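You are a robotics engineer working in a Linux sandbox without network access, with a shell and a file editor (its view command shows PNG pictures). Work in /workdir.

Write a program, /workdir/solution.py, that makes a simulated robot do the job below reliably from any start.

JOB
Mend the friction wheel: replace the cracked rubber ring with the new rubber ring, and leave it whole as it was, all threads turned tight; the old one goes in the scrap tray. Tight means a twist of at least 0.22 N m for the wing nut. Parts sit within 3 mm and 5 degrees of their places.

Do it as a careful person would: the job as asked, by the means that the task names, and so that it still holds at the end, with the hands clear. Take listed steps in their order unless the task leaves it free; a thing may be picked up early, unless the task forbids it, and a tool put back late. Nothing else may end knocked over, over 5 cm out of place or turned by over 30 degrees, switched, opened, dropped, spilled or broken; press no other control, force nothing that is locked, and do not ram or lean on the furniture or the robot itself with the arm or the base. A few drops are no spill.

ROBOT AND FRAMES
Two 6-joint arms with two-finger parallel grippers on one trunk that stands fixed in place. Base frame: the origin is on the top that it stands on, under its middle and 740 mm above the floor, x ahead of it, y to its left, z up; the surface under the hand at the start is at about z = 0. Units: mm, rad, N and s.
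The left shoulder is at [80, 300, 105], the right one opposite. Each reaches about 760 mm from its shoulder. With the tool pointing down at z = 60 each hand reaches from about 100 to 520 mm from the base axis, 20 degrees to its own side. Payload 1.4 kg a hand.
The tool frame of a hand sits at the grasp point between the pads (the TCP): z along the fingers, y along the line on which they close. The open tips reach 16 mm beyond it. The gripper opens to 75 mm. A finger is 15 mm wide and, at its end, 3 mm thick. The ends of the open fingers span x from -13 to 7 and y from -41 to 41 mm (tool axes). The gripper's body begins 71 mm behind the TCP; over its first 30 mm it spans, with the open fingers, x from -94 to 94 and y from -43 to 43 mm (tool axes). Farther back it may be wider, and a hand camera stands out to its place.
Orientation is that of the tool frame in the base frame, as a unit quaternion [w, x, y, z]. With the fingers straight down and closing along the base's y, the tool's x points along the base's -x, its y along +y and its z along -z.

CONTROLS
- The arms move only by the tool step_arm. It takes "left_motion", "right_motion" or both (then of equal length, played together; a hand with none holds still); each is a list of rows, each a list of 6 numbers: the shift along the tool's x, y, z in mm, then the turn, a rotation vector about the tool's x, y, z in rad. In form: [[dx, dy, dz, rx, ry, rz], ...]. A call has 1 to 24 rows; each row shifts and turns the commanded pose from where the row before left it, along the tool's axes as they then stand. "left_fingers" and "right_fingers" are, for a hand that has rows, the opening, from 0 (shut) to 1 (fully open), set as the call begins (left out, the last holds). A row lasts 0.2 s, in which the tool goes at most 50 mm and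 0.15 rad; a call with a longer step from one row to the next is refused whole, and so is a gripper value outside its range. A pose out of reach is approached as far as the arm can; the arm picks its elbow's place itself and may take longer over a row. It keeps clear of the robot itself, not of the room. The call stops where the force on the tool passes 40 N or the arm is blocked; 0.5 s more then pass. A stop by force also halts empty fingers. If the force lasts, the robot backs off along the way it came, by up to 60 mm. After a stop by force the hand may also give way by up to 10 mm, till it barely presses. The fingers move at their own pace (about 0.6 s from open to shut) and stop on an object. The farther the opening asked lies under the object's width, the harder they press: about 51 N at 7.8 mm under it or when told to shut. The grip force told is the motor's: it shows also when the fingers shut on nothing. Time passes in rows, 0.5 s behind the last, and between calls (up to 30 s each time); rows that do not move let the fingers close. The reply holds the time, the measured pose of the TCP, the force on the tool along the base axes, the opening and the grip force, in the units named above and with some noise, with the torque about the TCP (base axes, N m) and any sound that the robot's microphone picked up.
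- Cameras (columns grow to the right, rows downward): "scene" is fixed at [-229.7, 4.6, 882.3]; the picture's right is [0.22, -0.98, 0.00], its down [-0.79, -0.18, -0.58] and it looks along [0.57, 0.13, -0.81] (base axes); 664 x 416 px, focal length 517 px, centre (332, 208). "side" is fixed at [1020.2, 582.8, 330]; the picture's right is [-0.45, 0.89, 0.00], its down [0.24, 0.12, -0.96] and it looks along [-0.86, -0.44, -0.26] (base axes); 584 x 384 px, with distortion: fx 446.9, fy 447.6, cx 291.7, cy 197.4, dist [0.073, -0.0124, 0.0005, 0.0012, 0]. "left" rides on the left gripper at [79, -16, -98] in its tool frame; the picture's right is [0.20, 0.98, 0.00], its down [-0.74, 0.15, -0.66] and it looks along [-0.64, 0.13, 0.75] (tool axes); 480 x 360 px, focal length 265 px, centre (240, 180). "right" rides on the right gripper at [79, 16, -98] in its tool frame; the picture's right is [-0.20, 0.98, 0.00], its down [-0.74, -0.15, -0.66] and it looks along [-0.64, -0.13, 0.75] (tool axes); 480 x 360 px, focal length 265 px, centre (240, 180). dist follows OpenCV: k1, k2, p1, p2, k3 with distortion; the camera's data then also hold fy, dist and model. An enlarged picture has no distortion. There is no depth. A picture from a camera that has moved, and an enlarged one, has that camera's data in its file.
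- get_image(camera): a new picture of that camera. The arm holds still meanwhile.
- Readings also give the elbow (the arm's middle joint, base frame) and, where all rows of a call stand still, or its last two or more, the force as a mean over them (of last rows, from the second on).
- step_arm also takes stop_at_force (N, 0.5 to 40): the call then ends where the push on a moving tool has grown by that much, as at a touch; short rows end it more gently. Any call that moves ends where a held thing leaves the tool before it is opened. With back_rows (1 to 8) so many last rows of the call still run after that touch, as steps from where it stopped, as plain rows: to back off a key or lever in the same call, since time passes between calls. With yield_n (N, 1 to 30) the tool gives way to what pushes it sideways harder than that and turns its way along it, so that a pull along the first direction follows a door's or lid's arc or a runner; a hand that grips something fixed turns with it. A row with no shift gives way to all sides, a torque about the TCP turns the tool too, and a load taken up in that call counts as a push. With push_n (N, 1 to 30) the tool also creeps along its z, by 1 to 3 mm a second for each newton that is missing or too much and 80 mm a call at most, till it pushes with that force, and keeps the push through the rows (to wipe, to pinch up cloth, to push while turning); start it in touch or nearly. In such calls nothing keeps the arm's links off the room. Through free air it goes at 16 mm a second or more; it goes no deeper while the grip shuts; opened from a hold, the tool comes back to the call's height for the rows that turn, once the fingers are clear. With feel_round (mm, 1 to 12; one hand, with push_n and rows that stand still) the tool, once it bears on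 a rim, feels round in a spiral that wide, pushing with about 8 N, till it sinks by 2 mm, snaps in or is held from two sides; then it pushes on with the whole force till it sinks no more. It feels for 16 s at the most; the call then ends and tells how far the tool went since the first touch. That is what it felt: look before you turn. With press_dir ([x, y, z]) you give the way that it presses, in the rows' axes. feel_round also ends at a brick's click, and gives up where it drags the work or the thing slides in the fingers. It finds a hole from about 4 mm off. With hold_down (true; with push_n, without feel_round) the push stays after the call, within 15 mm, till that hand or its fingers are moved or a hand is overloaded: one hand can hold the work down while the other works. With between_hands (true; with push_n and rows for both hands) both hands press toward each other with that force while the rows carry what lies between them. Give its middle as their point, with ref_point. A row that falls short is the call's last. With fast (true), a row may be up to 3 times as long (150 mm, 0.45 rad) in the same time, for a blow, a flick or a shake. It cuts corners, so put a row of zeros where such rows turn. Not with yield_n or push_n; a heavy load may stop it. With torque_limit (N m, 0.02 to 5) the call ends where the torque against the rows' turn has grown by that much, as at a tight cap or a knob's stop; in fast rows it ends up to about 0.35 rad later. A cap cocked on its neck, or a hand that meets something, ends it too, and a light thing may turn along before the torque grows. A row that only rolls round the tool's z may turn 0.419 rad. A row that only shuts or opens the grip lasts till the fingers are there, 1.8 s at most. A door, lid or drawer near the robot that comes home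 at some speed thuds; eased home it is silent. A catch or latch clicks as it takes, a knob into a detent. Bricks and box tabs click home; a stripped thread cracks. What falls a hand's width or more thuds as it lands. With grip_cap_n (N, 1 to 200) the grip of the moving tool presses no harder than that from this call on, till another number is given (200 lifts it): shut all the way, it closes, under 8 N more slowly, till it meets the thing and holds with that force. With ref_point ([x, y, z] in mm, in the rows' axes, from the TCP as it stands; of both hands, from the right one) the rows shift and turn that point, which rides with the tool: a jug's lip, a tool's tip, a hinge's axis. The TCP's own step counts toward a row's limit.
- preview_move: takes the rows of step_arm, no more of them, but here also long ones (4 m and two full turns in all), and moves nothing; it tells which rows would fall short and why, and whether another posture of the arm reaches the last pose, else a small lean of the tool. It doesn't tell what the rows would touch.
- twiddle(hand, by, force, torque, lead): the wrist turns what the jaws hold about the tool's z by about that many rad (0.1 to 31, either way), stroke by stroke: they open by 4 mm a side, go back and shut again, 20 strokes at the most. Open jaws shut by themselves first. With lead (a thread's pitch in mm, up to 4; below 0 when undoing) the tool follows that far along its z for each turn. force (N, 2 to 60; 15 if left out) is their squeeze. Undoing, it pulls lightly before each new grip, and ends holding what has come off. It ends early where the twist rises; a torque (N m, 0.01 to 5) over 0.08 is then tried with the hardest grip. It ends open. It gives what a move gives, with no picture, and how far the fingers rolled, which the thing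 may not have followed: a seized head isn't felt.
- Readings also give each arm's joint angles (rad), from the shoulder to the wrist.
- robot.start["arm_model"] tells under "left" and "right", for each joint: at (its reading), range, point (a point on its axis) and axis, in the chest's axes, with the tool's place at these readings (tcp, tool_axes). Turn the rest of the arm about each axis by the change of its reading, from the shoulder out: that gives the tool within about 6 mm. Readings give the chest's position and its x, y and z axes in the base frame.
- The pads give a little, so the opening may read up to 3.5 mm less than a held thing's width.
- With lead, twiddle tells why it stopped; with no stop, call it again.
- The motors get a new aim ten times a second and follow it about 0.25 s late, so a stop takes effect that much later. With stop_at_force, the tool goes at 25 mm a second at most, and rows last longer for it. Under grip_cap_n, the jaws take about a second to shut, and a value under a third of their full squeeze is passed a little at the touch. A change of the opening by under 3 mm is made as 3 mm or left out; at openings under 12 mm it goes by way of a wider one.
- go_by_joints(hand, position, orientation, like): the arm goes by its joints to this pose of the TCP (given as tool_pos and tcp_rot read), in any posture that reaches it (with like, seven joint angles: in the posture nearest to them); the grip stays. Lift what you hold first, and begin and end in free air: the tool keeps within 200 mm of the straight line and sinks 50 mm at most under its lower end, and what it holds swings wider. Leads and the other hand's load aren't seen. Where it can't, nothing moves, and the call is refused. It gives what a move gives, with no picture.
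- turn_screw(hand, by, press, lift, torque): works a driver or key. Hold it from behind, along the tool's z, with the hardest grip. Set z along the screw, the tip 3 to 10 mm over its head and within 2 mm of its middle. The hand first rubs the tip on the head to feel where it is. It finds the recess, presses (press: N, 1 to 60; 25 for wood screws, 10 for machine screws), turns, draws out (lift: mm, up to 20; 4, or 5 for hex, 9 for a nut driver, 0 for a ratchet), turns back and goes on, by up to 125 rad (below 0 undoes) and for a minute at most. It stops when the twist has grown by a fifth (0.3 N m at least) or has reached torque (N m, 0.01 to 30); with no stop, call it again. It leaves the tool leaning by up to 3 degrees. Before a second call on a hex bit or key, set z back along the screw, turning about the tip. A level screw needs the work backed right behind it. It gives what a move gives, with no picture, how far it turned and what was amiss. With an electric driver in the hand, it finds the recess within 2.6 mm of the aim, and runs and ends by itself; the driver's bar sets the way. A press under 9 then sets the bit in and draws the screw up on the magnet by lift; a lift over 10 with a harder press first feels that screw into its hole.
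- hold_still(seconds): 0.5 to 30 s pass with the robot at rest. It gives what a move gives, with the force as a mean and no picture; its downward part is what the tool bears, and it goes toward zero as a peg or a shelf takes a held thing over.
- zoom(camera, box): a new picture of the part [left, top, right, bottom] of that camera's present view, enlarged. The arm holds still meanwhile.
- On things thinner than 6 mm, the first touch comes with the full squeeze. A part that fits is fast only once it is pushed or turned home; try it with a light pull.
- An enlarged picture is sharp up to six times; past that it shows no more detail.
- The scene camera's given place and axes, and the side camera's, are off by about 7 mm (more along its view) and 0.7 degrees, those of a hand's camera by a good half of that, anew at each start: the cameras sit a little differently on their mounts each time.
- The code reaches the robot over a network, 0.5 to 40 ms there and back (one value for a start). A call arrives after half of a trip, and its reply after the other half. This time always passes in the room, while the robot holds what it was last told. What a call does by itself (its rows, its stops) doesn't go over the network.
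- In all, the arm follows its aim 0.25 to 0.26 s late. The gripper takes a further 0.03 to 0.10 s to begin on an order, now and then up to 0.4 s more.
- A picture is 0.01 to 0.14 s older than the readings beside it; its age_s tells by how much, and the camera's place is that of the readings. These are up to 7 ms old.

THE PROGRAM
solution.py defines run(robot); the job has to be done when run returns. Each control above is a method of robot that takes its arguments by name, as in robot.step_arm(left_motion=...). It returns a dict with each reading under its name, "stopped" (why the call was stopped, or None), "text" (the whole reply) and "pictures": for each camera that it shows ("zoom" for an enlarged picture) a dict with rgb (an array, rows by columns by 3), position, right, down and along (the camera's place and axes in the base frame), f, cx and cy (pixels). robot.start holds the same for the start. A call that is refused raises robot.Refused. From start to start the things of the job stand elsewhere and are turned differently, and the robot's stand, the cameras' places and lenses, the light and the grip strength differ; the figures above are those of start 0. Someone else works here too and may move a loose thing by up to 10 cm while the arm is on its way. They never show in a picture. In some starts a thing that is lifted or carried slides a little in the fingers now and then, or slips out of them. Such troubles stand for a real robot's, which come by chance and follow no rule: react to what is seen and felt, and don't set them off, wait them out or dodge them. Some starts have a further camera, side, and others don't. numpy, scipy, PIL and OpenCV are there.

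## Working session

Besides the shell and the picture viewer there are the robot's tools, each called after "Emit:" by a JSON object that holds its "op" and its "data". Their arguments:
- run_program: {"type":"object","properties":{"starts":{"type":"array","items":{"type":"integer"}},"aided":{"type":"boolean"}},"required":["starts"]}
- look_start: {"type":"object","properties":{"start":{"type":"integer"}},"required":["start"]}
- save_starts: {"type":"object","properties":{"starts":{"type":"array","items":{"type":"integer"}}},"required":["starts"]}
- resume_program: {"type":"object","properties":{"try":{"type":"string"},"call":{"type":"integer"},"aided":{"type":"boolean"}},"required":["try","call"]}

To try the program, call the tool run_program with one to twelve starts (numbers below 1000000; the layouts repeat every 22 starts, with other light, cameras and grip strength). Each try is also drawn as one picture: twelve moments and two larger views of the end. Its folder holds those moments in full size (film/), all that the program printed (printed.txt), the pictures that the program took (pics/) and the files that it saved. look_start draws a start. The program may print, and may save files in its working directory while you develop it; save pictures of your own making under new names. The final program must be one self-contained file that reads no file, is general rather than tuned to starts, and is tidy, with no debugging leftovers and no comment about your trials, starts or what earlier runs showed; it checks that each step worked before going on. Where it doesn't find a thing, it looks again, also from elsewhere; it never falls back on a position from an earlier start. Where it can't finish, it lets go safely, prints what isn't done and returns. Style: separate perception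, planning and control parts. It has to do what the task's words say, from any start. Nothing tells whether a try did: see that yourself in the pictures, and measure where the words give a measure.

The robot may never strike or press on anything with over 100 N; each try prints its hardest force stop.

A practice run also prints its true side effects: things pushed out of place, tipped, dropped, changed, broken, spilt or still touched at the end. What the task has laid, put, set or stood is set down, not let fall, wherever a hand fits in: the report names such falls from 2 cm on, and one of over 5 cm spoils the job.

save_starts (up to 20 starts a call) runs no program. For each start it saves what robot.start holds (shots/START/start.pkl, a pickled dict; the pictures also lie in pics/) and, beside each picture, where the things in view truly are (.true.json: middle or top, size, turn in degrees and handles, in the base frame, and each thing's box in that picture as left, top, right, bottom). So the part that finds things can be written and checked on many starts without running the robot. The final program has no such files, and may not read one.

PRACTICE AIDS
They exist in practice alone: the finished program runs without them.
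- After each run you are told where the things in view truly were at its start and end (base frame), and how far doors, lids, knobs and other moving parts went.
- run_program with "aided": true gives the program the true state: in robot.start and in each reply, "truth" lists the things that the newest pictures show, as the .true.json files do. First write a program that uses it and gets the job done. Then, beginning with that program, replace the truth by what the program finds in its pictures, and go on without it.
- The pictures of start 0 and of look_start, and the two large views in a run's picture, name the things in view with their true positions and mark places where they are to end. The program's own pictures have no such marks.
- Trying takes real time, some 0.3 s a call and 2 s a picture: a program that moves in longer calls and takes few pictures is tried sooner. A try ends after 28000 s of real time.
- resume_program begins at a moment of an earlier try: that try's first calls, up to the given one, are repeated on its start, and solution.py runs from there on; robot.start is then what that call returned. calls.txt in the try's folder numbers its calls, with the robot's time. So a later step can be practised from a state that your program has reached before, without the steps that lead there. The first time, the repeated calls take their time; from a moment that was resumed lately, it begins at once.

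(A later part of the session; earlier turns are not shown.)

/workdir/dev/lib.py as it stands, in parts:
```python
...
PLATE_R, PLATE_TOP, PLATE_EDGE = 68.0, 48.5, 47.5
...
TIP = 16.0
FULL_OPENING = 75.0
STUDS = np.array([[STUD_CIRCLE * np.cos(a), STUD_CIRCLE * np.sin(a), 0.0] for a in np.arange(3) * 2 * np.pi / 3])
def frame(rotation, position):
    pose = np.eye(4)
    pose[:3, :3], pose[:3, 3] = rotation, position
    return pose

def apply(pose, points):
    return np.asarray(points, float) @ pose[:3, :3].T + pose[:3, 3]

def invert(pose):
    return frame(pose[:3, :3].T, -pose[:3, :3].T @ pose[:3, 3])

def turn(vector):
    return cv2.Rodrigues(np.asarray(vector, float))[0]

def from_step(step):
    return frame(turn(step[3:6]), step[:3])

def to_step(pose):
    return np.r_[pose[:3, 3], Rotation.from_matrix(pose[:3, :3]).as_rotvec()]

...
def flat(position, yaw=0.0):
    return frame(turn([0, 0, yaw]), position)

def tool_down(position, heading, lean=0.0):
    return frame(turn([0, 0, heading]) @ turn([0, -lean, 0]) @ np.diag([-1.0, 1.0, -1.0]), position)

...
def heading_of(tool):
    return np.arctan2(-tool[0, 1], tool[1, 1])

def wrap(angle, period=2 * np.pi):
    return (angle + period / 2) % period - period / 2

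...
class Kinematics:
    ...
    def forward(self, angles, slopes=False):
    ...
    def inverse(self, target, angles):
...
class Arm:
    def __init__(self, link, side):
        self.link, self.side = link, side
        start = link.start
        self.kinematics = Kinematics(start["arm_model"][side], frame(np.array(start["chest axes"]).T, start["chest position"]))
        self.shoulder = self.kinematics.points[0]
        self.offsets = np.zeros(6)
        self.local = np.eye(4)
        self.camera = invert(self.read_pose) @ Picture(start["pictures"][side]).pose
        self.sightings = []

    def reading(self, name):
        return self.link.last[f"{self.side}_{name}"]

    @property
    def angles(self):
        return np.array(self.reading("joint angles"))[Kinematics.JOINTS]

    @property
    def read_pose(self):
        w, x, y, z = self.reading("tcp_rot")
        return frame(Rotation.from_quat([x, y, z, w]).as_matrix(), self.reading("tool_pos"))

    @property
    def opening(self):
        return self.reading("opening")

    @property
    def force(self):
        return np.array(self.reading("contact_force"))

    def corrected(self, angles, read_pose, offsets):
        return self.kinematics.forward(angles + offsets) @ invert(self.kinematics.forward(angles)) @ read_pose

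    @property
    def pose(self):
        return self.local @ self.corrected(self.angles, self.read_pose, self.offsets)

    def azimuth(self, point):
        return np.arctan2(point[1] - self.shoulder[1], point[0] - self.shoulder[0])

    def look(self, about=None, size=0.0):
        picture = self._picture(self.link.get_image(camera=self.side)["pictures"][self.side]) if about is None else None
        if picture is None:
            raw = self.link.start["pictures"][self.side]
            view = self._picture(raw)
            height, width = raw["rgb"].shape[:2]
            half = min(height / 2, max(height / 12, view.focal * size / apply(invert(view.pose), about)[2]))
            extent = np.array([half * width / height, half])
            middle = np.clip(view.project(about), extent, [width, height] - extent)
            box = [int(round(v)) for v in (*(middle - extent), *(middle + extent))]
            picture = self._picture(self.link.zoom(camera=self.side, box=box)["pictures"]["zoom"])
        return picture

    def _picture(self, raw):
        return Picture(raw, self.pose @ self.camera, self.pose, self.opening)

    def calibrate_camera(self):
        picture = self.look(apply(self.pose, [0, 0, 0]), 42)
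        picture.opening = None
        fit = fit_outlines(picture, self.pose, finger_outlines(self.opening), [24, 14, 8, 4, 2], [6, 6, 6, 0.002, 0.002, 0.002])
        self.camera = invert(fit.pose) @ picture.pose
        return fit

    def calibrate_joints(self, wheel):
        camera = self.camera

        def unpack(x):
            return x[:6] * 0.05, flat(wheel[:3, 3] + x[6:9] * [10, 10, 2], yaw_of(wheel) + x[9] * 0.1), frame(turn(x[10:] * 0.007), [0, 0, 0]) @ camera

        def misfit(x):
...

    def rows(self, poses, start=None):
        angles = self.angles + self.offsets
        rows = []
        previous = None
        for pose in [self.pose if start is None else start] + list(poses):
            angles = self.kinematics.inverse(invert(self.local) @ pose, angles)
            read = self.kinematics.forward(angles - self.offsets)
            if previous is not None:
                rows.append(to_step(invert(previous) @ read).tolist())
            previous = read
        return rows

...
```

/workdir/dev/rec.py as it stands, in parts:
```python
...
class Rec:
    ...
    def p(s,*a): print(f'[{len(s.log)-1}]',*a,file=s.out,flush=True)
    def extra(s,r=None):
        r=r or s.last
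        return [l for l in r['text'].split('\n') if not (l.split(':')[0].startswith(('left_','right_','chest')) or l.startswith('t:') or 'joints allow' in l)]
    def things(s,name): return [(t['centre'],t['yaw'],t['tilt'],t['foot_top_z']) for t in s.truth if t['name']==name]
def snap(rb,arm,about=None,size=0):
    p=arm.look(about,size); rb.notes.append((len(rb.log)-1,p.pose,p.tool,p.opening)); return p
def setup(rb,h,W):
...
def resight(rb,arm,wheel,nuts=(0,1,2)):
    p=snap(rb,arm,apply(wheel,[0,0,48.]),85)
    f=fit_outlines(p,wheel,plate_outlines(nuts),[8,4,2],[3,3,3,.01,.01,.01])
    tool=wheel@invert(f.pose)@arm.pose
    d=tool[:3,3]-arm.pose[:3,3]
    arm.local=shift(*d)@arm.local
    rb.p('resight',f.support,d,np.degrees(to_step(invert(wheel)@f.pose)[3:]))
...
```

```bash
cd /workdir; python3 - <<'E'
s=open('dev/lib.py').read()
i=s.index("    def rows(self, poses")
s=s[:i]+'''    @property
    def aim(self):
        return self.local @ self.kinematics.forward(self.commanded + self.offsets)

    def forget_aim(self):
        self.commanded = self.kinematics.inverse(self.read_pose, self.angles)

    def follow(self, poses, opening=None, **options):
        rows, angles = [], self.commanded
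        for pose in poses:
            previous = self.kinematics.forward(angles)
            angles = self.kinematics.inverse(invert(self.local) @ pose, angles + self.offsets) - self.offsets
            step = to_step(invert(previous) @ self.kinematics.forward(angles))
            rows.append(np.where(np.abs(step) < [0.02] * 3 + [1e-4] * 3, 0.0, step).tolist())
        if opening is not None:
            options[f"{self.side}_fingers"] = float(np.clip(opening / FULL_OPENING, 0, 1))
        self.commanded = angles
        for k in range(0, len(rows), 24):
            reply = self.link.step_arm(**{f"{self.side}_motion": rows[k:k + 24]}, **options)
            if reply["stopped"] or "out of reach" in reply["text"]:
                self.forget_aim()
                break
        return reply

    def line(self, start, target, pace=30.0, swing=0.135):
        az0, az1 = self.azimuth(start[:3, 3]), self.azimuth(target[:3, 3])
        roll = az1 - az0 + wrap(heading_of(target) - az1) - wrap(heading_of(start) - az0)
        tilt = to_step(invert(flat([0, 0, 0], roll) @ start) @ target)[3:]
        travel = target[:3, 3] - start[:3, 3]
        count = int(max(1, np.ceil(np.linalg.norm(travel) / pace), np.ceil((abs(roll) + np.linalg.norm(tilt)) / swing)))
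        return [frame(turn([0, 0, roll * t]) @ start[:3, :3] @ turn(tilt * t), start[:3, 3] + travel * t) for t in np.arange(1, count + 1) / count]

    def move(self, target, pace=30.0, rest=1, swing=0.135, **options):
        return self.follow(self.line(self.aim, target, pace, swing) + [target] * rest, **options)

    def settle(self, target, tolerance=0.5, tries=6):
        gain = 0.8
        for k in range(tries):
            before = self.pose
            error = to_step(invert(before) @ target)
            if np.linalg.norm(error[:3]) < tolerance and np.linalg.norm(error[3:]) < 0.015:
                break
            self.move(self.aim @ from_step(error * gain), rest=0)
            gain = 1.5 if np.linalg.norm(self.pose[:3, 3] - before[:3, 3]) < 0.4 else 0.8
        return k, target[:3, 3] - self.pose[:3, 3]

    def grip(self, opening, rest=2, **options):
        return self.follow([self.aim] * rest, opening, **options)
'''
s=s.replace("        self.sightings = []\n","        self.sightings = []\n        self.forget_aim()\n")
open('dev/lib.py','w').write(s)
s=open('dev/rec.py').read()
s+='''
def checkpoint(rb,name,**st):
    arms={k:{a:b for a,b in v.__dict__.items() if a not in('link','kinematics')}|{'kin':dict(v.kinematics.__dict__)} for k,v in st.items() if isinstance(v,Arm)}
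    pickle.dump((arms,{k:v for k,v in st.items() if not isinstance(v,Arm)},{k:v for k,v in rb.last.items() if k!='pictures'},{'pictures':{c:{k:(v if k!='rgb' else np.zeros(v.shape[:2]+(0,))) for k,v in p.items()} for c,p in rb.start['pictures'].items()}}),open(f'ck_{name}.pkl','wb'))
    rb.p('checkpoint',name)
def restore(rb):
    import base64
    arms,st,last,start=pickle.loads(base64.b64decode(CK))
    rb.start=start
    if 'left_tool_pos' not in rb.last: rb.last=last
    for k,d in arms.items():
        a=Arm.__new__(Arm);kin=Kinematics.__new__(Kinematics);kin.__dict__.update(d.pop('kin'));a.__dict__.update(d);a.kinematics=kin;a.link=rb;st[k]=a
    return st
'''
open('dev/rec.py','w').write(s)
E
cat > dev/build.sh <<'E'
#!/bin/bash
# build.sh exp.py [checkpoint.pkl]
cd /workdir
cat dev/lib.py dev/rec.py > solution.py
[ -n "$2" ] && echo "CK='$(base64 -w0 $2)'" >> solution.py
cat $1 >> solution.py
python3 -m py_compile solution.py
E
chmod +x dev/build.sh
cat > dev/e3.py <<'E'
def nut(rb,s):
    return min(rb.things('wing nut'),key=lambda t:np.linalg.norm(np.array(t[0][:2])-s[:2]))
def main(rb):
    W=np.array(rb.things('clamp plate')[0][0]); h='left' if W[1]>0 else 'right'
    arm,wheel=setup(rb,h,W)
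    checkpoint(rb,'cal',arm=arm,wheel=wheel)
    wing=np.radians(rb.things('wing nut')[0][1])
    k=0
    s=apply(wheel,STUDS[k]); az=arm.azimuth(s)
    hd=az+wrap(wing-az,np.pi)
    arm.move(tool_down(s+[0,0,100],hd),opening=30)
    arm.move(tool_down(s+[0,0,92],hd))
    resight(rb,arm,wheel)
    z=PLATE_TOP+TIP+3
    arm.move(tool_down(s+[0,0,z],hd),pace=8)
    rb.p(arm.settle(tool_down(s+[0,0,z],hd)))
    def st(tag): rb.p(tag,rb.last['t'],rb.last['stopped'],'o',arm.opening,'F',arm.force,'T',arm.reading('wrist_torque'),'p',arm.pose[:3,3]-s,'h %.1f'%np.degrees(wrap(heading_of(arm.pose)-az)),nut(rb,s),rb.extra())
    arm.grip(0,rest=4);st('grip')
    a=hd
    for i in range(10):
        a+=0.06
        arm.move(tool_down(s+[0,0,z],a),rest=2);st('undo')
    end=az+np.pi/2
    arm.move(tool_down(s+[0,0,z],end),swing=0.3,fast=True);st('end')
    for i in range(18):
        up=tool_down(s+[0,0,z+5],end);back=tool_down(s+[0,0,z+5],end-np.pi)
        low=tool_down(s+[0,0,z],end-np.pi)
        arm.follow([arm.aim,arm.aim,up]+arm.line(up,back,swing=0.4)+[low,low],opening=44,fast=True);st('back')
        if i%3==0: snap(rb,arm,s+[0,0,z-8],35)
        z+=0.625
        arm.follow([low]*3+arm.line(low,tool_down(s+[0,0,z+1],end),swing=0.32),opening=0,fast=True);st('fwd')
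        if i>=8:
            arm.move(tool_down(s+[0,0,z+7],end));st('pull')
            if arm.pose[2,3]>z+4: break
            arm.move(tool_down(s+[0,0,z],end))
    snap(rb,arm,s+[0,0,z-8],35)
    arm.move(tool_down(s+[0,0,100],end),pace=8);st('lift')
    snap(rb,arm,apply(arm.pose,[0,0,10]),35)
    snap(rb,arm,s+[0,0,55],25)
    checkpoint(rb,'off',arm=arm,wheel=wheel)
E
dev/build.sh dev/e3.py
```

```text
(no output)
```

Emit:
{"op": "run_program", "data": {"starts": [14], "aided": true}}

```text
start 14: the program ran to its end; ended at 163 s after 86 calls; force stops 0; side effects: fw nut2 is still touched; picture: runs/007_start14/film.png
truly, at the start (base frame, mm): new rubber ring middle [207.0, -81.0, 8.0], turned 91.0 degrees; clamp plate middle [332.0, 92.0, 56.0], turned -135.0 degrees; wing nut middle [301.0, 60.0, 59.0], turned -135.0 degrees; wing nut middle [376.0, 80.0, 59.0], turned -135.0 degrees; wing nut middle [321.0, 135.0, 59.0], turned -135.0 degrees; cracked rubber ring middle [332.0, 92.0, 38.0], turned -135.0 degrees; scrap top [599.0, 260.0, 4.0], turned -146.0 degrees; scrap tray middle [599.0, 260.0, 15.0], turned -146.0 degrees; leaflet middle [624.0, -67.0, 133.0], turned -137.0 degrees
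truly, at the end (base frame, mm): new rubber ring middle [207.0, -81.0, 8.0], turned 91.0 degrees; clamp plate middle [332.0, 92.0, 56.0], turned -135.0 degrees; wing nut middle [301.0, 60.0, 59.0], turned -135.0 degrees; wing nut middle [376.0, 80.0, 59.0], turned -135.0 degrees; wing nut middle [323.0, 132.0, 82.0], turned -163.0 degrees; cracked rubber ring middle [332.0, 92.0, 38.0], turned -135.0 degrees; scrap top [599.0, 260.0, 4.0], turned -146.0 degrees; scrap tray middle [599.0, 260.0, 15.0], turned -146.0 degrees; leaflet middle [624.0, -67.0, 133.0], turned -137.0 degrees
```

```bash
cd /workdir; R=$(ls -d runs/* | tail -1); tail -n +9 $R/out.txt | sed 's/None //'
```

```text
[15] checkpoint cal
[19] resight [94 48 36 28  0 19] [ 0.3  -0.19  1.87] [ 0.11  0.11 -0.04]
[26] (5, array([-0.77, -0.19, -0.45]))
[27] grip 36.3 o 15.0 F [-0.4 -0.6 -1.2] T [0.01, -0.02, -0.02] p [ 0.2   0.87 68.14] h 77.9 ([321.0, 135.0, 59.0], -135.0, 0, [49.0, 69.0]) []
[28] undo 37.4 o 15.0 F [0.1 0.  0.1] T [-0.02, 0.03, -0.13] p [ 0.14  0.75 68.39] h 80.0 ([321.0, 135.0, 59.0], -135.0, 0, [49.0, 69.0]) []
[29] undo 38.6 o 14.8 F [ 1.4 -1.2  0.8] T [0.04, 0.04, -0.09] p [ 0.29  0.81 68.67] h 83.4 ([321.0, 135.0, 59.0], -135.0, 0, [49.0, 69.0]) []
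[30] undo 39.7 o 14.6 F [1.1 0.3 1.7] T [0.01, 0.02, -0.09] p [-0.15  0.34 68.77] h 87.1 ([321.0, 135.0, 59.0], -135.0, 0, [49.0, 69.0]) []
[31] undo 40.9 o 14.4 F [ 1.4 -0.8  0.9] T [0.01, -0.02, 0.0] p [-0.03  0.33 68.92] h 90.8 ([321.0, 135.0, 59.0], -135.0, 0, [49.0, 69.0]) []
[32] undo 42.0 o 14.0 F [0.1 0.  1.9] T [-0.01, 0.01, 0.02] p [-0.55 -0.01 68.86] h 95.0 ([321.0, 135.0, 59.0], -135.0, 0, [49.0, 69.0]) []
[33] undo 43.2 o 13.9 F [ 1.  -0.4  2.1] T [0.03, 0.1, -0.1] p [-0.72 -0.28 68.89] h 97.8 ([321.0, 135.0, 59.0], -135.0, 0, [48.0, 69.0]) []
[34] undo 44.4 o 13.9 F [2.9 0.3 1.3] T [0.1, 0.27, -0.27] p [-0.59 -0.22 68.91] h 99.8 ([321.0, 135.0, 59.0], -134.0, 0, [48.0, 69.0]) []
[35] undo 45.5 o 13.9 F [ 1.7 -1.4  1.5] T [0.13, 0.35, -0.36] p [-0.63  0.23 69.28] h 103.4 ([321.0, 135.0, 59.0], -131.0, 0, [49.0, 69.0]) []
[36] undo 46.7 o 13.9 F [1.8 0.7 3. ] T [0.1, 0.43, -0.32] p [-0.96 -0.05 69.27] h 107.2 ([321.0, 135.0, 59.0], -127.0, 0, [49.0, 69.0]) []
[37] undo 47.8 o 13.9 F [1.8 0.5 1.8] T [0.06, 0.22, -0.27] p [-1.1  -0.37 69.17] h 110.7 ([321.0, 135.0, 59.0], -123.0, 0, [49.0, 69.0]) []
[38] end 49.0 o 14.0 F [-0.8 -0.2  0.6] T [-0.01, 0.03, 0.37] p [-0.88  0.08 69.12] h 92.8 ([321.0, 135.0, 59.0], -135.0, 0, [49.0, 69.0]) []
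[39] back 52.4 o 44.0 F [ 0.4 -0.6  1.1] T [-0.02, -0.01, 0.02] p [-0.57  1.95 67.52] h -89.7 ([321.0, 135.0, 59.0], -135.0, 0, [49.0, 69.0]) []
[41] fwd 56.1 o 14.4 F [-1.3 -2.   0.1] T [0.08, 0.11, -0.04] p [-1.63 -0.45 66.74] h 89.7 ([321.0, 135.0, 59.0], 35.0, 0, [49.0, 69.0]) []
[42] back 59.6 o 44.4 F [-0.1 -0.2  0.4] T [-0.04, 0.0, 0.0] p [ 0.13  1.29 67.94] h -89.5 ([321.0, 135.0, 59.0], 35.0, 0, [49.0, 69.0]) []
[43] fwd 63.1 o 14.4 F [ 2.8 -3.1  0. ] T [0.15, 0.1, -0.1] p [-1.5  -0.92 67.84] h 89.5 ([321.0, 135.0, 60.0], -145.0, 0, [50.0, 70.0]) []
[44] back 66.5 o 44.4 F [ 0.4 -0.8  0.3] T [0.02, 0.01, 0.0] p [-0.75  1.57 68.96] h -89.4 ([321.0, 135.0, 60.0], -145.0, 0, [50.0, 70.0]) []
[45] fwd 70.2 o 14.6 F [-0.3  1.  -0.5] T [0.09, 0.0, -0.05] p [-2.24 -1.71 67.17] h 89.6 ([321.0, 135.0, 60.0], 35.0, 0, [50.0, 70.0]) []
[46] back 73.6 o 44.4 F [ 1.1 -0.6  1.2] T [0.03, 0.05, 0.0] p [-1.14  1.69 68.45] h -89.5 ([321.0, 135.0, 60.0], 35.0, 0, [50.0, 70.0]) []
[48] fwd 77.1 o 14.4 F [ 3.3 -1.9  0.5] T [0.05, 0.41, -0.05] p [-0.8  -0.86 68.88] h 89.6 ([321.0, 135.0, 61.0], -145.0, 0, [51.0, 71.0]) []
[49] back 80.5 o 44.4 F [ 1.  -0.5 -0.2] T [0.04, 0.0, -0.04] p [-1.27  2.12 69.03] h -89.7 ([321.0, 135.0, 61.0], -145.0, 0, [51.0, 71.0]) []
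[50] fwd 83.9 o 14.4 F [ 1.5 -2.3  0.3] T [0.04, 0.02, -0.08] p [-1.31 -1.16 68.71] h 89.3 ([321.0, 135.0, 62.0], 35.0, 0, [52.0, 72.0]) []
[51] back 87.3 o 44.4 F [-0.2 -0.7  0.3] T [0.0, 0.03, -0.01] p [-0.05  2.7  70.72] h -89.5 ([321.0, 135.0, 62.0], 35.0, 0, [52.0, 72.0]) []
[52] fwd 90.8 o 14.6 F [ 1.7 -2.7 -1.1] T [0.13, 0.08, -0.06] p [-1.38 -1.26 69.32] h 89.5 ([321.0, 135.0, 62.0], -145.0, 0, [52.0, 72.0]) []
[53] back 94.2 o 44.5 F [ 0.3  0.3 -0.4] T [0.0, 0.0, 0.04] p [-1.56  2.24 70.47] h -89.9 ([321.0, 135.0, 62.0], -145.0, 0, [52.0, 72.0]) []
[55] fwd 97.9 o 14.4 F [ 3.7 -1.9 -0.5] T [0.38, 0.11, -0.05] p [-1.19 -1.05 70.2 ] h 89.6 ([321.0, 135.0, 63.0], 35.0, 0, [53.0, 73.0]) []
[56] back 101.3 o 44.4 F [0.5 0.8 0.6] T [-0.02, 0.03, 0.02] p [-1.78  3.29 71.13] h -89.8 ([321.0, 135.0, 63.0], 35.0, 0, [53.0, 73.0]) []
[57] fwd 104.8 o 14.6 F [ 1.2 -3.4 -0.1] T [0.17, -0.04, -0.04] p [-1.38 -1.03 70.91] h 89.3 ([321.0, 135.0, 63.0], -145.0, 0, [53.0, 73.0]) []
[58] back 108.2 o 44.5 F [ 1.1 -0.2 -0.1] T [-0.01, 0.02, -0.01] p [-1.65  2.62 70.95] h -89.8 ([321.0, 135.0, 63.0], -145.0, 0, [53.0, 73.0]) []
[59] fwd 111.8 o 14.6 F [ 1.9 -2.2 -0.3] T [-0.05, -0.03, -0.03] p [-1.85 -1.04 71.21] h 89.3 ([321.0, 135.0, 64.0], 35.0, 0, [54.0, 74.0]) []
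[60] pull 112.8 o 14.6 F [ 0.1 -1.6 -5.2] T [-0.06, 0.06, -0.01] p [-2.53 -0.58 71.29] h 89.3 ([321.0, 135.0, 64.0], 35.0, 0, [54.0, 74.0]) []
[62] back 117.2 o 44.5 F [ 0.6 -1.1  0. ] T [-0.01, 0.01, 0.02] p [-1.62  2.33 72.94] h -89.7 ([321.0, 135.0, 64.0], 35.0, 0, [54.0, 74.0]) []
[64] fwd 120.6 o 14.4 F [-0.2 -0.9 -0.1] T [0.07, 0.04, -0.07] p [-2.05 -0.85 72.6 ] h 89.5 ([321.0, 135.0, 65.0], -145.0, 0, [55.0, 75.0]) []
[65] pull 121.5 o 14.4 F [ 0.7 -2.4 -4.4] T [0.14, 0.15, -0.04] p [-2.45 -0.58 73.05] h 89.6 ([321.0, 135.0, 65.0], -145.0, 0, [55.0, 75.0]) []
[67] back 125.9 o 44.4 F [ 0.4 -0.1 -0.2] T [-0.03, 0.01, 0.0] p [-0.86  3.54 73.39] h -89.8 ([321.0, 135.0, 65.0], -145.0, 0, [55.0, 75.0]) []
[68] fwd 129.3 o 14.4 F [ 2.1 -2.2  0.7] T [0.05, -0.07, -0.13] p [-2.4  -1.52 73.09] h 89.2 ([321.0, 135.0, 65.0], 35.0, 0, [55.0, 75.0]) []
[69] pull 130.2 o 14.4 F [-0.3 -3.5 -5.7] T [0.15, 0.05, -0.01] p [-2.83 -1.35 73.34] h 89.2 ([321.0, 135.0, 65.0], 35.0, 0, [55.0, 75.0]) []
[71] back 134.6 o 44.4 F [-0.1 -0.6  0.1] T [-0.02, 0.02, 0.0] p [-2.35  3.19 73.23] h -89.5 ([321.0, 135.0, 65.0], 35.0, 0, [55.0, 75.0]) []
[72] fwd 138.2 o 14.6 F [ 2.  -2.9 -0.7] T [0.17, 0.01, -0.04] p [-1.93 -1.04 73.15] h 89.3 ([321.0, 135.0, 66.0], -145.0, 0, [56.0, 76.0]) []
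[73] pull 139.2 o 14.6 F [ 0.3 -2.9 -5.3] T [0.25, 0.01, -0.06] p [-2.71 -0.85 73.49] h 89.6 ([321.0, 135.0, 66.0], -145.0, 0, [56.0, 76.0]) []
[75] back 143.5 o 44.5 F [-0.1  0.   1. ] T [0.01, 0.03, 0.0] p [-1.77  3.56 73.81] h -89.8 ([321.0, 135.0, 66.0], -145.0, 0, [56.0, 76.0]) []
[77] fwd 147.2 o 14.6 F [ 0.7 -0.4 -0.1] T [0.01, 0.02, -0.01] p [-2.11  2.21 75.81] h 89.9 ([321.0, 140.0, 69.0], 36.0, 1, [59.0, 79.0]) []
[78] pull 148.1 o 14.6 F [ 0.9 -1.   0.4] T [0.0, -0.02, -0.01] p [-3.03  2.88 79.48] h 89.8 ([320.0, 140.0, 73.0], 36.0, 1, [63.0, 83.0]) []
[80] back 152.4 o 44.5 F [0.3 0.3 0.6] T [0.02, 0.04, 0.01] p [-2.26  2.48 74.53] h -89.7 ([306.0, 151.0, 54.0], 30.0, 132, [41.0, 67.0]) []
[81] fwd 160.4 o 12.9 F [-1.1 -0.4 -0.5] T [-0.06, -0.02, -0.05] p [ 2.05 -1.35 76.69] h 90.1 ([328.0, 130.0, 62.0], -164.0, 57, [40.0, 84.0]) []
[82] pull 161.4 o 12.9 F [ 0.   0.  -0.9] T [-0.02, -0.04, 0.04] p [ 1.65 -1.08 81.34] h 90.0 ([328.0, 130.0, 66.0], -164.0, 57, [44.0, 88.0]) []
[84] lift 162.8 o 12.9 F [-1.1  0.7 -0.7] T [-0.01, 0.0, 0.06] p [-2.22  1.15 96.87] h 90.1 ([323.0, 132.0, 82.0], -163.0, 58, [60.0, 104.0]) []
[86] checkpoint off
[86] real 219.281635761261
```

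```bash
cd /workdir; ls; ls dev runs; cat dev/lib.py
```

```text
__pycache__
dev
pics
runs
shots
solution.py
start0
dev:
a.png
b.png
ba.py
build.sh
cams.py
dead.py
e1.py
e2.py
e3.py
err.py
fba.py
fing.py
head.py
hull.py
kin.py
lay.py
lib.py
m0.png
m1.png
m2.png
m3.png
mont.py
mt.py
poses.pkl
rec.py
resp.py
v1.py
vis0.py
wing.py

runs:
003_start14
004_start14
005_start1
005_start14
005_start21
005_start4
006_start14
007_start14
from collections import namedtuple
from functools import cached_property

import cv2
import numpy as np
from scipy.optimize import least_squares
from scipy.spatial.transform import Rotation

PLATE_R, PLATE_TOP, PLATE_EDGE = 68.0, 48.5, 47.5
HUB_R, HUB_BORE, HUB_TOP = 12.45, 9.3, 66.6
STUD_CIRCLE = 45.0
NUT_R, NUT_H = 7.0, 10.0
TIP = 16.0
FULL_OPENING = 75.0
STUDS = np.array([[STUD_CIRCLE * np.cos(a), STUD_CIRCLE * np.sin(a), 0.0] for a in np.arange(3) * 2 * np.pi / 3])


def frame(rotation, position):
    pose = np.eye(4)
    pose[:3, :3], pose[:3, 3] = rotation, position
    return pose

def apply(pose, points):
    return np.asarray(points, float) @ pose[:3, :3].T + pose[:3, 3]

def invert(pose):
    return frame(pose[:3, :3].T, -pose[:3, :3].T @ pose[:3, 3])

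def turn(vector):
    return cv2.Rodrigues(np.asarray(vector, float))[0]

def from_step(step):
    return frame(turn(step[3:6]), step[:3])

def to_step(pose):
    return np.r_[pose[:3, 3], Rotation.from_matrix(pose[:3, :3]).as_rotvec()]

def shift(x=0.0, y=0.0, z=0.0):
    return frame(np.eye(3), [x, y, z])

def flat(position, yaw=0.0):
    return frame(turn([0, 0, yaw]), position)

def tool_down(position, heading, lean=0.0):
    return frame(turn([0, 0, heading]) @ turn([0, -lean, 0]) @ np.diag([-1.0, 1.0, -1.0]), position)

def yaw_of(pose):
    return np.arctan2(pose[1, 0], pose[0, 0])

def heading_of(tool):
    return np.arctan2(-tool[0, 1], tool[1, 1])

def wrap(angle, period=2 * np.pi):
    return (angle + period / 2) % period - period / 2

def direction(angle):
    return np.array([np.cos(angle), np.sin(angle), 0.0])

def orthonormal(matrix):
    u, _, v = np.linalg.svd(matrix)
    return u @ v


Outline = namedtuple("Outline", "points along outward feature sign threshold")
Fit = namedtuple("Fit", "pose support seen")

FINGER_HULLS = (
    np.array([(6, 0, 16), (6, 2.5, 15), (-5, 0, 16), (-15.5, 0, 5), (-25, 0, -8), (6, 8.5, -14), (6, 11, -27), (12, 0, -27), (-38, 0, -30)]),
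    np.array([(6, 11, -27), (12, 0, -27), (-38, 0, -30), (-55, 0, -68), (20, 0, -68), (20, 16, -70), (0, 40, -66)]))
PALM_HULL = np.array([(x, y, z) for x, z in ((-26, -66), (10, -90)) for y in (-110, 110)])


class Picture:
    def __init__(self, raw, pose=None, tool=None, opening=None):
        self.rgb = raw["rgb"]
        self.focal = raw["f"]
        self.centre = np.array([raw["cx"], raw["cy"]]) - 0.5
        axes = orthonormal(np.stack([raw["right"], raw["down"], raw["along"]], 1))
        self.pose = frame(axes, raw["position"]) if pose is None else pose
        self.tool, self.opening = tool, opening

    def project(self, points):
        local = apply(invert(self.pose), points)
        return self.centre + self.focal * local[..., :2] / np.maximum(local[..., 2:], 1.0)

    def cast(self, pixels, height):
        pixels = np.asarray(pixels, float)
        rays = np.concatenate([(pixels - self.centre) / self.focal, np.ones(pixels.shape[:-1] + (1,))], -1) @ self.pose[:3, :3].T
        return self.pose[:3, 3] + rays * (height - self.pose[2, 3]) / np.minimum(rays[..., 2:], -1e-3)

    def sample(self, feature, pixels):
        grid = np.asarray(pixels, np.float32)
        values = cv2.remap(getattr(self, feature), grid.reshape(len(grid), -1, 2), None, cv2.INTER_LINEAR,
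                           borderMode=cv2.BORDER_CONSTANT, borderValue=float("nan"))
        return values.reshape(grid.shape[:-1])

    @cached_property
    def smooth(self):
        return cv2.GaussianBlur(self.rgb.astype(np.float32), (0, 0), 0.7)

    @cached_property
    def value(self):
        return self.smooth.max(2) / 100

    @cached_property
    def brightness(self):
        return np.log(self.smooth.mean(2) + 10)

    @cached_property
    def gold(self):
        return np.clip(self.smooth[..., :2].min(2) - self.smooth[..., 2], 0, None) / 100

    @cached_property
    def yellowness(self):
        return (self.smooth[..., :2].min(2) - self.smooth[..., 2]) / (self.smooth[..., :2].max(2) + 20)

    @cached_property
    def hidden(self):
        mask = np.zeros(self.rgb.shape[:2], np.uint8)
        if self.opening is not None:
            hulls = [(hull + [0, self.opening / 2, 0]) * [1, side, 1] for hull in FINGER_HULLS for side in (-1, 1)]
            for hull in hulls + [PALM_HULL]:
                cv2.fillConvexPoly(mask, cv2.convexHull(self.project(apply(self.tool, hull)).round().astype(np.int32)), 1)
            size = 2 * int(1 + self.focal / 250) + 1
            mask = cv2.dilate(mask, np.ones((size, size), np.uint8))
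        return mask.astype(np.float32)


def circle(centre, radius, count, feature, sign, threshold):
    angles = np.arange(count) * 2 * np.pi / count
    outward = np.stack([np.cos(angles), np.sin(angles), 0 * angles], 1)
    return Outline(np.asarray(centre) + radius * outward, np.cross([0, 0, 1.0], outward), outward, feature, sign, threshold)


def segment(start, end, outward, count, feature, sign, threshold):
    start, end = np.asarray(start, float), np.asarray(end, float)
    along = np.tile((end - start) / np.linalg.norm(end - start), (count, 1))
    return Outline(np.linspace(start, end, count), along, np.tile(np.asarray(outward, float), (count, 1)), feature, sign, threshold)


def find_edges(picture, pose, outline, reach):
    at = picture.project(apply(pose, outline.points))
    tangent = picture.project(apply(pose, outline.points + 0.1 * outline.along)) - at
    normal = tangent[:, ::-1] * [1, -1] / (np.linalg.norm(tangent, axis=1, keepdims=True) + 1e-9)
    outward = picture.project(apply(pose, outline.points + 0.1 * outline.outward)) - at
    normal *= np.sign((outward * normal).sum(1, keepdims=True))
    offsets = np.arange(-reach - 1, reach + 1.01, 0.5)
    profile = picture.sample(outline.feature, at[:, None] + offsets[:, None] * normal[:, None])
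    slope = np.nan_to_num(profile[:, 4:] - profile[:, :-4])
    slope = slope * outline.sign if outline.sign else np.abs(slope)
    rows, best = np.arange(len(at)), slope.argmax(1)
    peak = np.clip(best, 1, slope.shape[1] - 2)
    before, top, after = (slope[rows, peak + k] for k in (-1, 0, 1))
    offset = offsets[peak + 2] + np.clip(0.25 * (before - after) / np.minimum(before - 2 * top + after, -1e-9), -0.5, 0.5)
    edges = at + offset[:, None] * normal
    visible = picture.sample("hidden", at) < 0.1
    found = visible & (best == peak) & (top > outline.threshold) & (picture.sample("hidden", edges) < 0.1)
    return visible, found, edges, normal


def fit_outlines(picture, pose, outlines, reaches, freedom):
    freedom = np.asarray(freedom, float)
    step = np.zeros(6)
    for reach in reaches:
        matches = [find_edges(picture, pose @ from_step(step * freedom), outline, reach) for outline in outlines]
        found, edges, normals = (np.concatenate([match[k] for match in matches]) for k in (1, 2, 3))
        points = np.concatenate([outline.points for outline in outlines])

        def misfit(trial):
            return ((picture.project(apply(pose @ from_step(trial * freedom), points)) - edges) * normals).sum(1)

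        for scale in np.geomspace(reach / 2, max(0.4, reach / 8), 6):
            error = misfit(step)
            slopes = np.stack([(misfit(step + 1e-4 * unit) - error) / 1e-4 for unit in np.eye(6)], 1)
            weights = found / (scale ** 2 + error ** 2)
            step = step - np.linalg.solve(slopes.T @ (weights[:, None] * slopes) + np.eye(6), slopes.T @ (weights * error) + step)
    close = np.split(found & (np.abs(misfit(step)) < 1.0), np.cumsum([len(outline.points) for outline in outlines])[:-1])
    picture.debug = (edges[found], misfit(step)[found])
    return Fit(pose @ from_step(step * freedom), np.array([c.sum() for c in close]), np.array([m[0].sum() for m in matches]))


def best_circle(points, smallest, largest, tolerance):
    if len(points) < 12:
        return None
    picks = points[np.random.default_rng(0).integers(len(points), size=(400, 3))]
    solved = np.linalg.pinv(np.concatenate([2 * picks, np.ones((400, 3, 1))], 2)) @ (picks ** 2).sum(2, keepdims=True)
    centres = solved[:, :2, 0]
    radii = np.sqrt(np.abs(solved[:, 2, 0] + (centres ** 2).sum(1)))
    near = np.abs(np.linalg.norm(points[::2] - centres[:, None], axis=2) - radii[:, None]) < tolerance
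    votes = near.sum(1) * (radii > smallest) * (radii < largest)
    best = votes.argmax()
    return (centres[best], radii[best]) if votes[best] > 5 else None


def finger_outlines(opening):
    edges = [((4.2, 0, 16), (-3.3, 0, 16), (0, 0, 1)), ((-6.3, 0, 14.5), (-14.8, 0, 5.5), (-1, 0, 1)),
             ((-16.6, 0, 3), (-24.2, 0, -7.4), (-1, 0, 0.6)), ((5.8, 4.1, 8.8), (5.6, 8.2, -12.8), (0, 1, 0))]
    offset = np.array([0, opening / 2, 0])
    return [segment((start + offset) * mirror, (end + offset) * mirror, outward * mirror, 12, "value", 1, 0.08)
            for start, end, outward in edges for mirror in np.array([(1, -1, 1), (1, 1, 1)])]


def plate_outlines(nuts=()):
    return ([circle((0, 0, PLATE_EDGE), PLATE_R, 160, "gold", -1, 0.15),
             circle((0, 0, HUB_TOP), HUB_BORE, 48, "brightness", 0, 0.1),
             circle((0, 0, HUB_TOP), HUB_R, 48, "brightness", 0, 0.1)]
            + [circle(STUDS[k] + [0, 0, PLATE_TOP + NUT_H], NUT_R, 32, "gold", 1, 0.15) for k in nuts])


def spot_plate(picture, near, height):
    mask = ((picture.yellowness > 0.3) & (picture.hidden == 0)).astype(np.uint8)
    best = None
    for contour in cv2.findContours(mask, cv2.RETR_EXTERNAL, cv2.CHAIN_APPROX_NONE)[0]:
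        if len(contour) < 60:
            continue
        found = best_circle(picture.cast(contour[:, 0], height)[:, :2], 55, 82, 1.5)
        if found and (best is None or np.linalg.norm(found[0] - near[:2]) < np.linalg.norm(best[0] - near[:2])):
            best = found
    if best is None:
        return None
    eye = picture.pose[:3, 3]
    return eye + (np.r_[best[0], height] - eye) * PLATE_R / best[1]


def find_wheel(picture, near):
    centre = spot_plate(picture, near, PLATE_EDGE)
    if centre is None:
        return None
    about = shift(z=PLATE_EDGE)
    freedom = [10, 10, 10, 0.07, 0.07, 0]
    pose = fit_outlines(picture, flat(centre) @ invert(about), plate_outlines()[:1], [12, 5], freedom).pose
    discs = np.concatenate([circle(stud + [0, 0, PLATE_TOP + NUT_H], r, 12, None, 0, 0).points for stud in STUDS for r in (2, 5)])
    yaws = np.radians(np.arange(0, 120, 1.0))
    pixels = np.array([picture.project(apply(pose @ flat([0, 0, 0], yaw), discs)) for yaw in yaws])
    grey = (picture.sample("yellowness", pixels) < 0.25) & (picture.sample("hidden", pixels) < 0.1)
    pose = pose @ flat([0, 0, 0], yaws[np.convolve(np.tile(grey.sum(1), 3), np.ones(5), "same")[120:240].argmax()])
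    outlines = plate_outlines(range(3))
    freedom[5] = 0.1
    pose = fit_outlines(picture, pose, outlines[:1] + outlines[3:], [10, 5], freedom).pose
    return fit_outlines(picture, pose, outlines, [3, 2], freedom)


class Kinematics:
    JOINTS = [0, 1, 3, 4, 5, 6]

    def __init__(self, model, chest):
        self.axes = np.array(model["axis"])[self.JOINTS] @ chest[:3, :3].T
        self.axes /= np.linalg.norm(self.axes, axis=1, keepdims=True)
        self.points = apply(chest, np.array(model["point"])[self.JOINTS])
        self.rest = np.array(model["at"])[self.JOINTS]
        self.limits = np.array(model["range"])[self.JOINTS]
        self.tool = chest @ frame(orthonormal(np.array(model["tool_axes"]).T), model["tcp"])

    def forward(self, angles, slopes=False):
        pose, axes, points = np.eye(4), [], []
        for axis, point, angle in zip(self.axes, self.points, angles - self.rest):
            axes.append(pose[:3, :3] @ axis)
            points.append(apply(pose, point))
            rotation = turn(axis * angle)
            pose = pose @ frame(rotation, point - rotation @ point)
        pose = pose @ self.tool
        return (pose, np.c_[np.cross(axes, pose[:3, 3] - points), axes].T) if slopes else pose

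    def inverse(self, target, angles):
        weights = np.array([1, 1, 1, 200, 200, 200.0])
        for _ in range(40):
            pose, slopes = self.forward(angles, True)
            error = weights * np.r_[target[:3, 3] - pose[:3, 3], to_step(target @ invert(pose))[3:]]
            if np.linalg.norm(error) < 0.01:
                return angles
            slopes = weights[:, None] * slopes
            change = np.linalg.solve(slopes.T @ slopes + 4 * np.eye(6), slopes.T @ error)
            angles = angles + change * min(1, 0.4 / np.abs(change).max())
        return None


class Arm:
    def __init__(self, link, side):
        self.link, self.side = link, side
        start = link.start
        self.kinematics = Kinematics(start["arm_model"][side], frame(np.array(start["chest axes"]).T, start["chest position"]))
        self.shoulder = self.kinematics.points[0]
        self.offsets = np.zeros(6)
        self.local = np.eye(4)
        self.camera = invert(self.read_pose) @ Picture(start["pictures"][side]).pose
        self.sightings = []
        self.forget_aim()

    def reading(self, name):
        return self.link.last[f"{self.side}_{name}"]

    @property
    def angles(self):
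        return np.array(self.reading("joint angles"))[Kinematics.JOINTS]

    @property
    def read_pose(self):
        w, x, y, z = self.reading("tcp_rot")
        return frame(Rotation.from_quat([x, y, z, w]).as_matrix(), self.reading("tool_pos"))

    @property
    def opening(self):
        return self.reading("opening")

    @property
    def force(self):
        return np.array(self.reading("contact_force"))

    def corrected(self, angles, read_pose, offsets):
        return self.kinematics.forward(angles + offsets) @ invert(self.kinematics.forward(angles)) @ read_pose

    @property
    def pose(self):
        return self.local @ self.corrected(self.angles, self.read_pose, self.offsets)

    def azimuth(self, point):
        return np.arctan2(point[1] - self.shoulder[1], point[0] - self.shoulder[0])

    def look(self, about=None, size=0.0):
        picture = self._picture(self.link.get_image(camera=self.side)["pictures"][self.side]) if about is None else None
        if picture is None:
            raw = self.link.start["pictures"][self.side]
            view = self._picture(raw)
            height, width = raw["rgb"].shape[:2]
            half = min(height / 2, max(height / 12, view.focal * size / apply(invert(view.pose), about)[2]))
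            extent = np.array([half * width / height, half])
            middle = np.clip(view.project(about), extent, [width, height] - extent)
            box = [int(round(v)) for v in (*(middle - extent), *(middle + extent))]
            picture = self._picture(self.link.zoom(camera=self.side, box=box)["pictures"]["zoom"])
        return picture

    def _picture(self, raw):
        return Picture(raw, self.pose @ self.camera, self.pose, self.opening)

    def calibrate_camera(self):
        picture = self.look(apply(self.pose, [0, 0, 0]), 42)
        picture.opening = None
        fit = fit_outlines(picture, self.pose, finger_outlines(self.opening), [24, 14, 8, 4, 2], [6, 6, 6, 0.002, 0.002, 0.002])
        self.camera = invert(fit.pose) @ picture.pose
        return fit

    def calibrate_joints(self, wheel):
        camera = self.camera

        def unpack(x):
            return x[:6] * 0.05, flat(wheel[:3, 3] + x[6:9] * [10, 10, 2], yaw_of(wheel) + x[9] * 0.1), frame(turn(x[10:] * 0.007), [0, 0, 0]) @ camera

        def misfit(x):
            offsets, place, mount = unpack(x)
            errors = [to_step(invert(self.corrected(angles, read, offsets)) @ place @ invert(mount @ seen)) for angles, read, seen in self.sightings]
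            return np.r_[(np.array(errors) / [0.5, 0.5, 0.5, 0.004, 0.004, 0.004]).ravel(), x]

        result = least_squares(misfit, np.zeros(13), loss="soft_l1", f_scale=2.0)
        self.offsets, place, self.camera = unpack(result.x)
        self.local = shift(z=-place[2, 3])
        self.debug = result.fun[:-13].reshape(-1, 6)
        return self.local @ place

    @property
    def aim(self):
        return self.local @ self.kinematics.forward(self.commanded + self.offsets)

    def forget_aim(self):
        self.commanded = self.kinematics.inverse(self.read_pose, self.angles)

    def follow(self, poses, opening=None, **options):
        rows, angles = [], self.commanded
        for pose in poses:
            previous = self.kinematics.forward(angles)
            angles = self.kinematics.inverse(invert(self.local) @ pose, angles + self.offsets) - self.offsets
            step = to_step(invert(previous) @ self.kinematics.forward(angles))
            rows.append(np.where(np.abs(step) < [0.02] * 3 + [1e-4] * 3, 0.0, step).tolist())
        if opening is not None:
            options[f"{self.side}_fingers"] = float(np.clip(opening / FULL_OPENING, 0, 1))
        self.commanded = angles
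        for k in range(0, len(rows), 24):
            reply = self.link.step_arm(**{f"{self.side}_motion": rows[k:k + 24]}, **options)
            if reply["stopped"] or "out of reach" in reply["text"]:
                self.forget_aim()
                break
        return reply

    def line(self, start, target, pace=30.0, swing=0.135):
        az0, az1 = self.azimuth(start[:3, 3]), self.azimuth(target[:3, 3])
        roll = az1 - az0 + wrap(heading_of(target) - az1) - wrap(heading_of(start) - az0)
        tilt = to_step(invert(flat([0, 0, 0], roll) @ start) @ target)[3:]
        travel = target[:3, 3] - start[:3, 3]
        count = int(max(1, np.ceil(np.linalg.norm(travel) / pace), np.ceil((abs(roll) + np.linalg.norm(tilt)) / swing)))
        return [frame(turn([0, 0, roll * t]) @ start[:3, :3] @ turn(tilt * t), start[:3, 3] + travel * t) for t in np.arange(1, count + 1) / count]

    def move(self, target, pace=30.0, rest=1, swing=0.135, **options):
        return self.follow(self.line(self.aim, target, pace, swing) + [target] * rest, **options)

    def settle(self, target, tolerance=0.5, tries=6):
        gain = 0.8
        for k in range(tries):
            before = self.pose
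            error = to_step(invert(before) @ target)
            if np.linalg.norm(error[:3]) < tolerance and np.linalg.norm(error[3:]) < 0.015:
                break
            self.move(self.aim @ from_step(error * gain), rest=0)
            gain = 1.5 if np.linalg.norm(self.pose[:3, 3] - before[:3, 3]) < 0.4 else 0.8
        return k, target[:3, 3] - self.pose[:3, 3]

    def grip(self, opening, rest=2, **options):
        return self.follow([self.aim] * rest, opening, **options)
```

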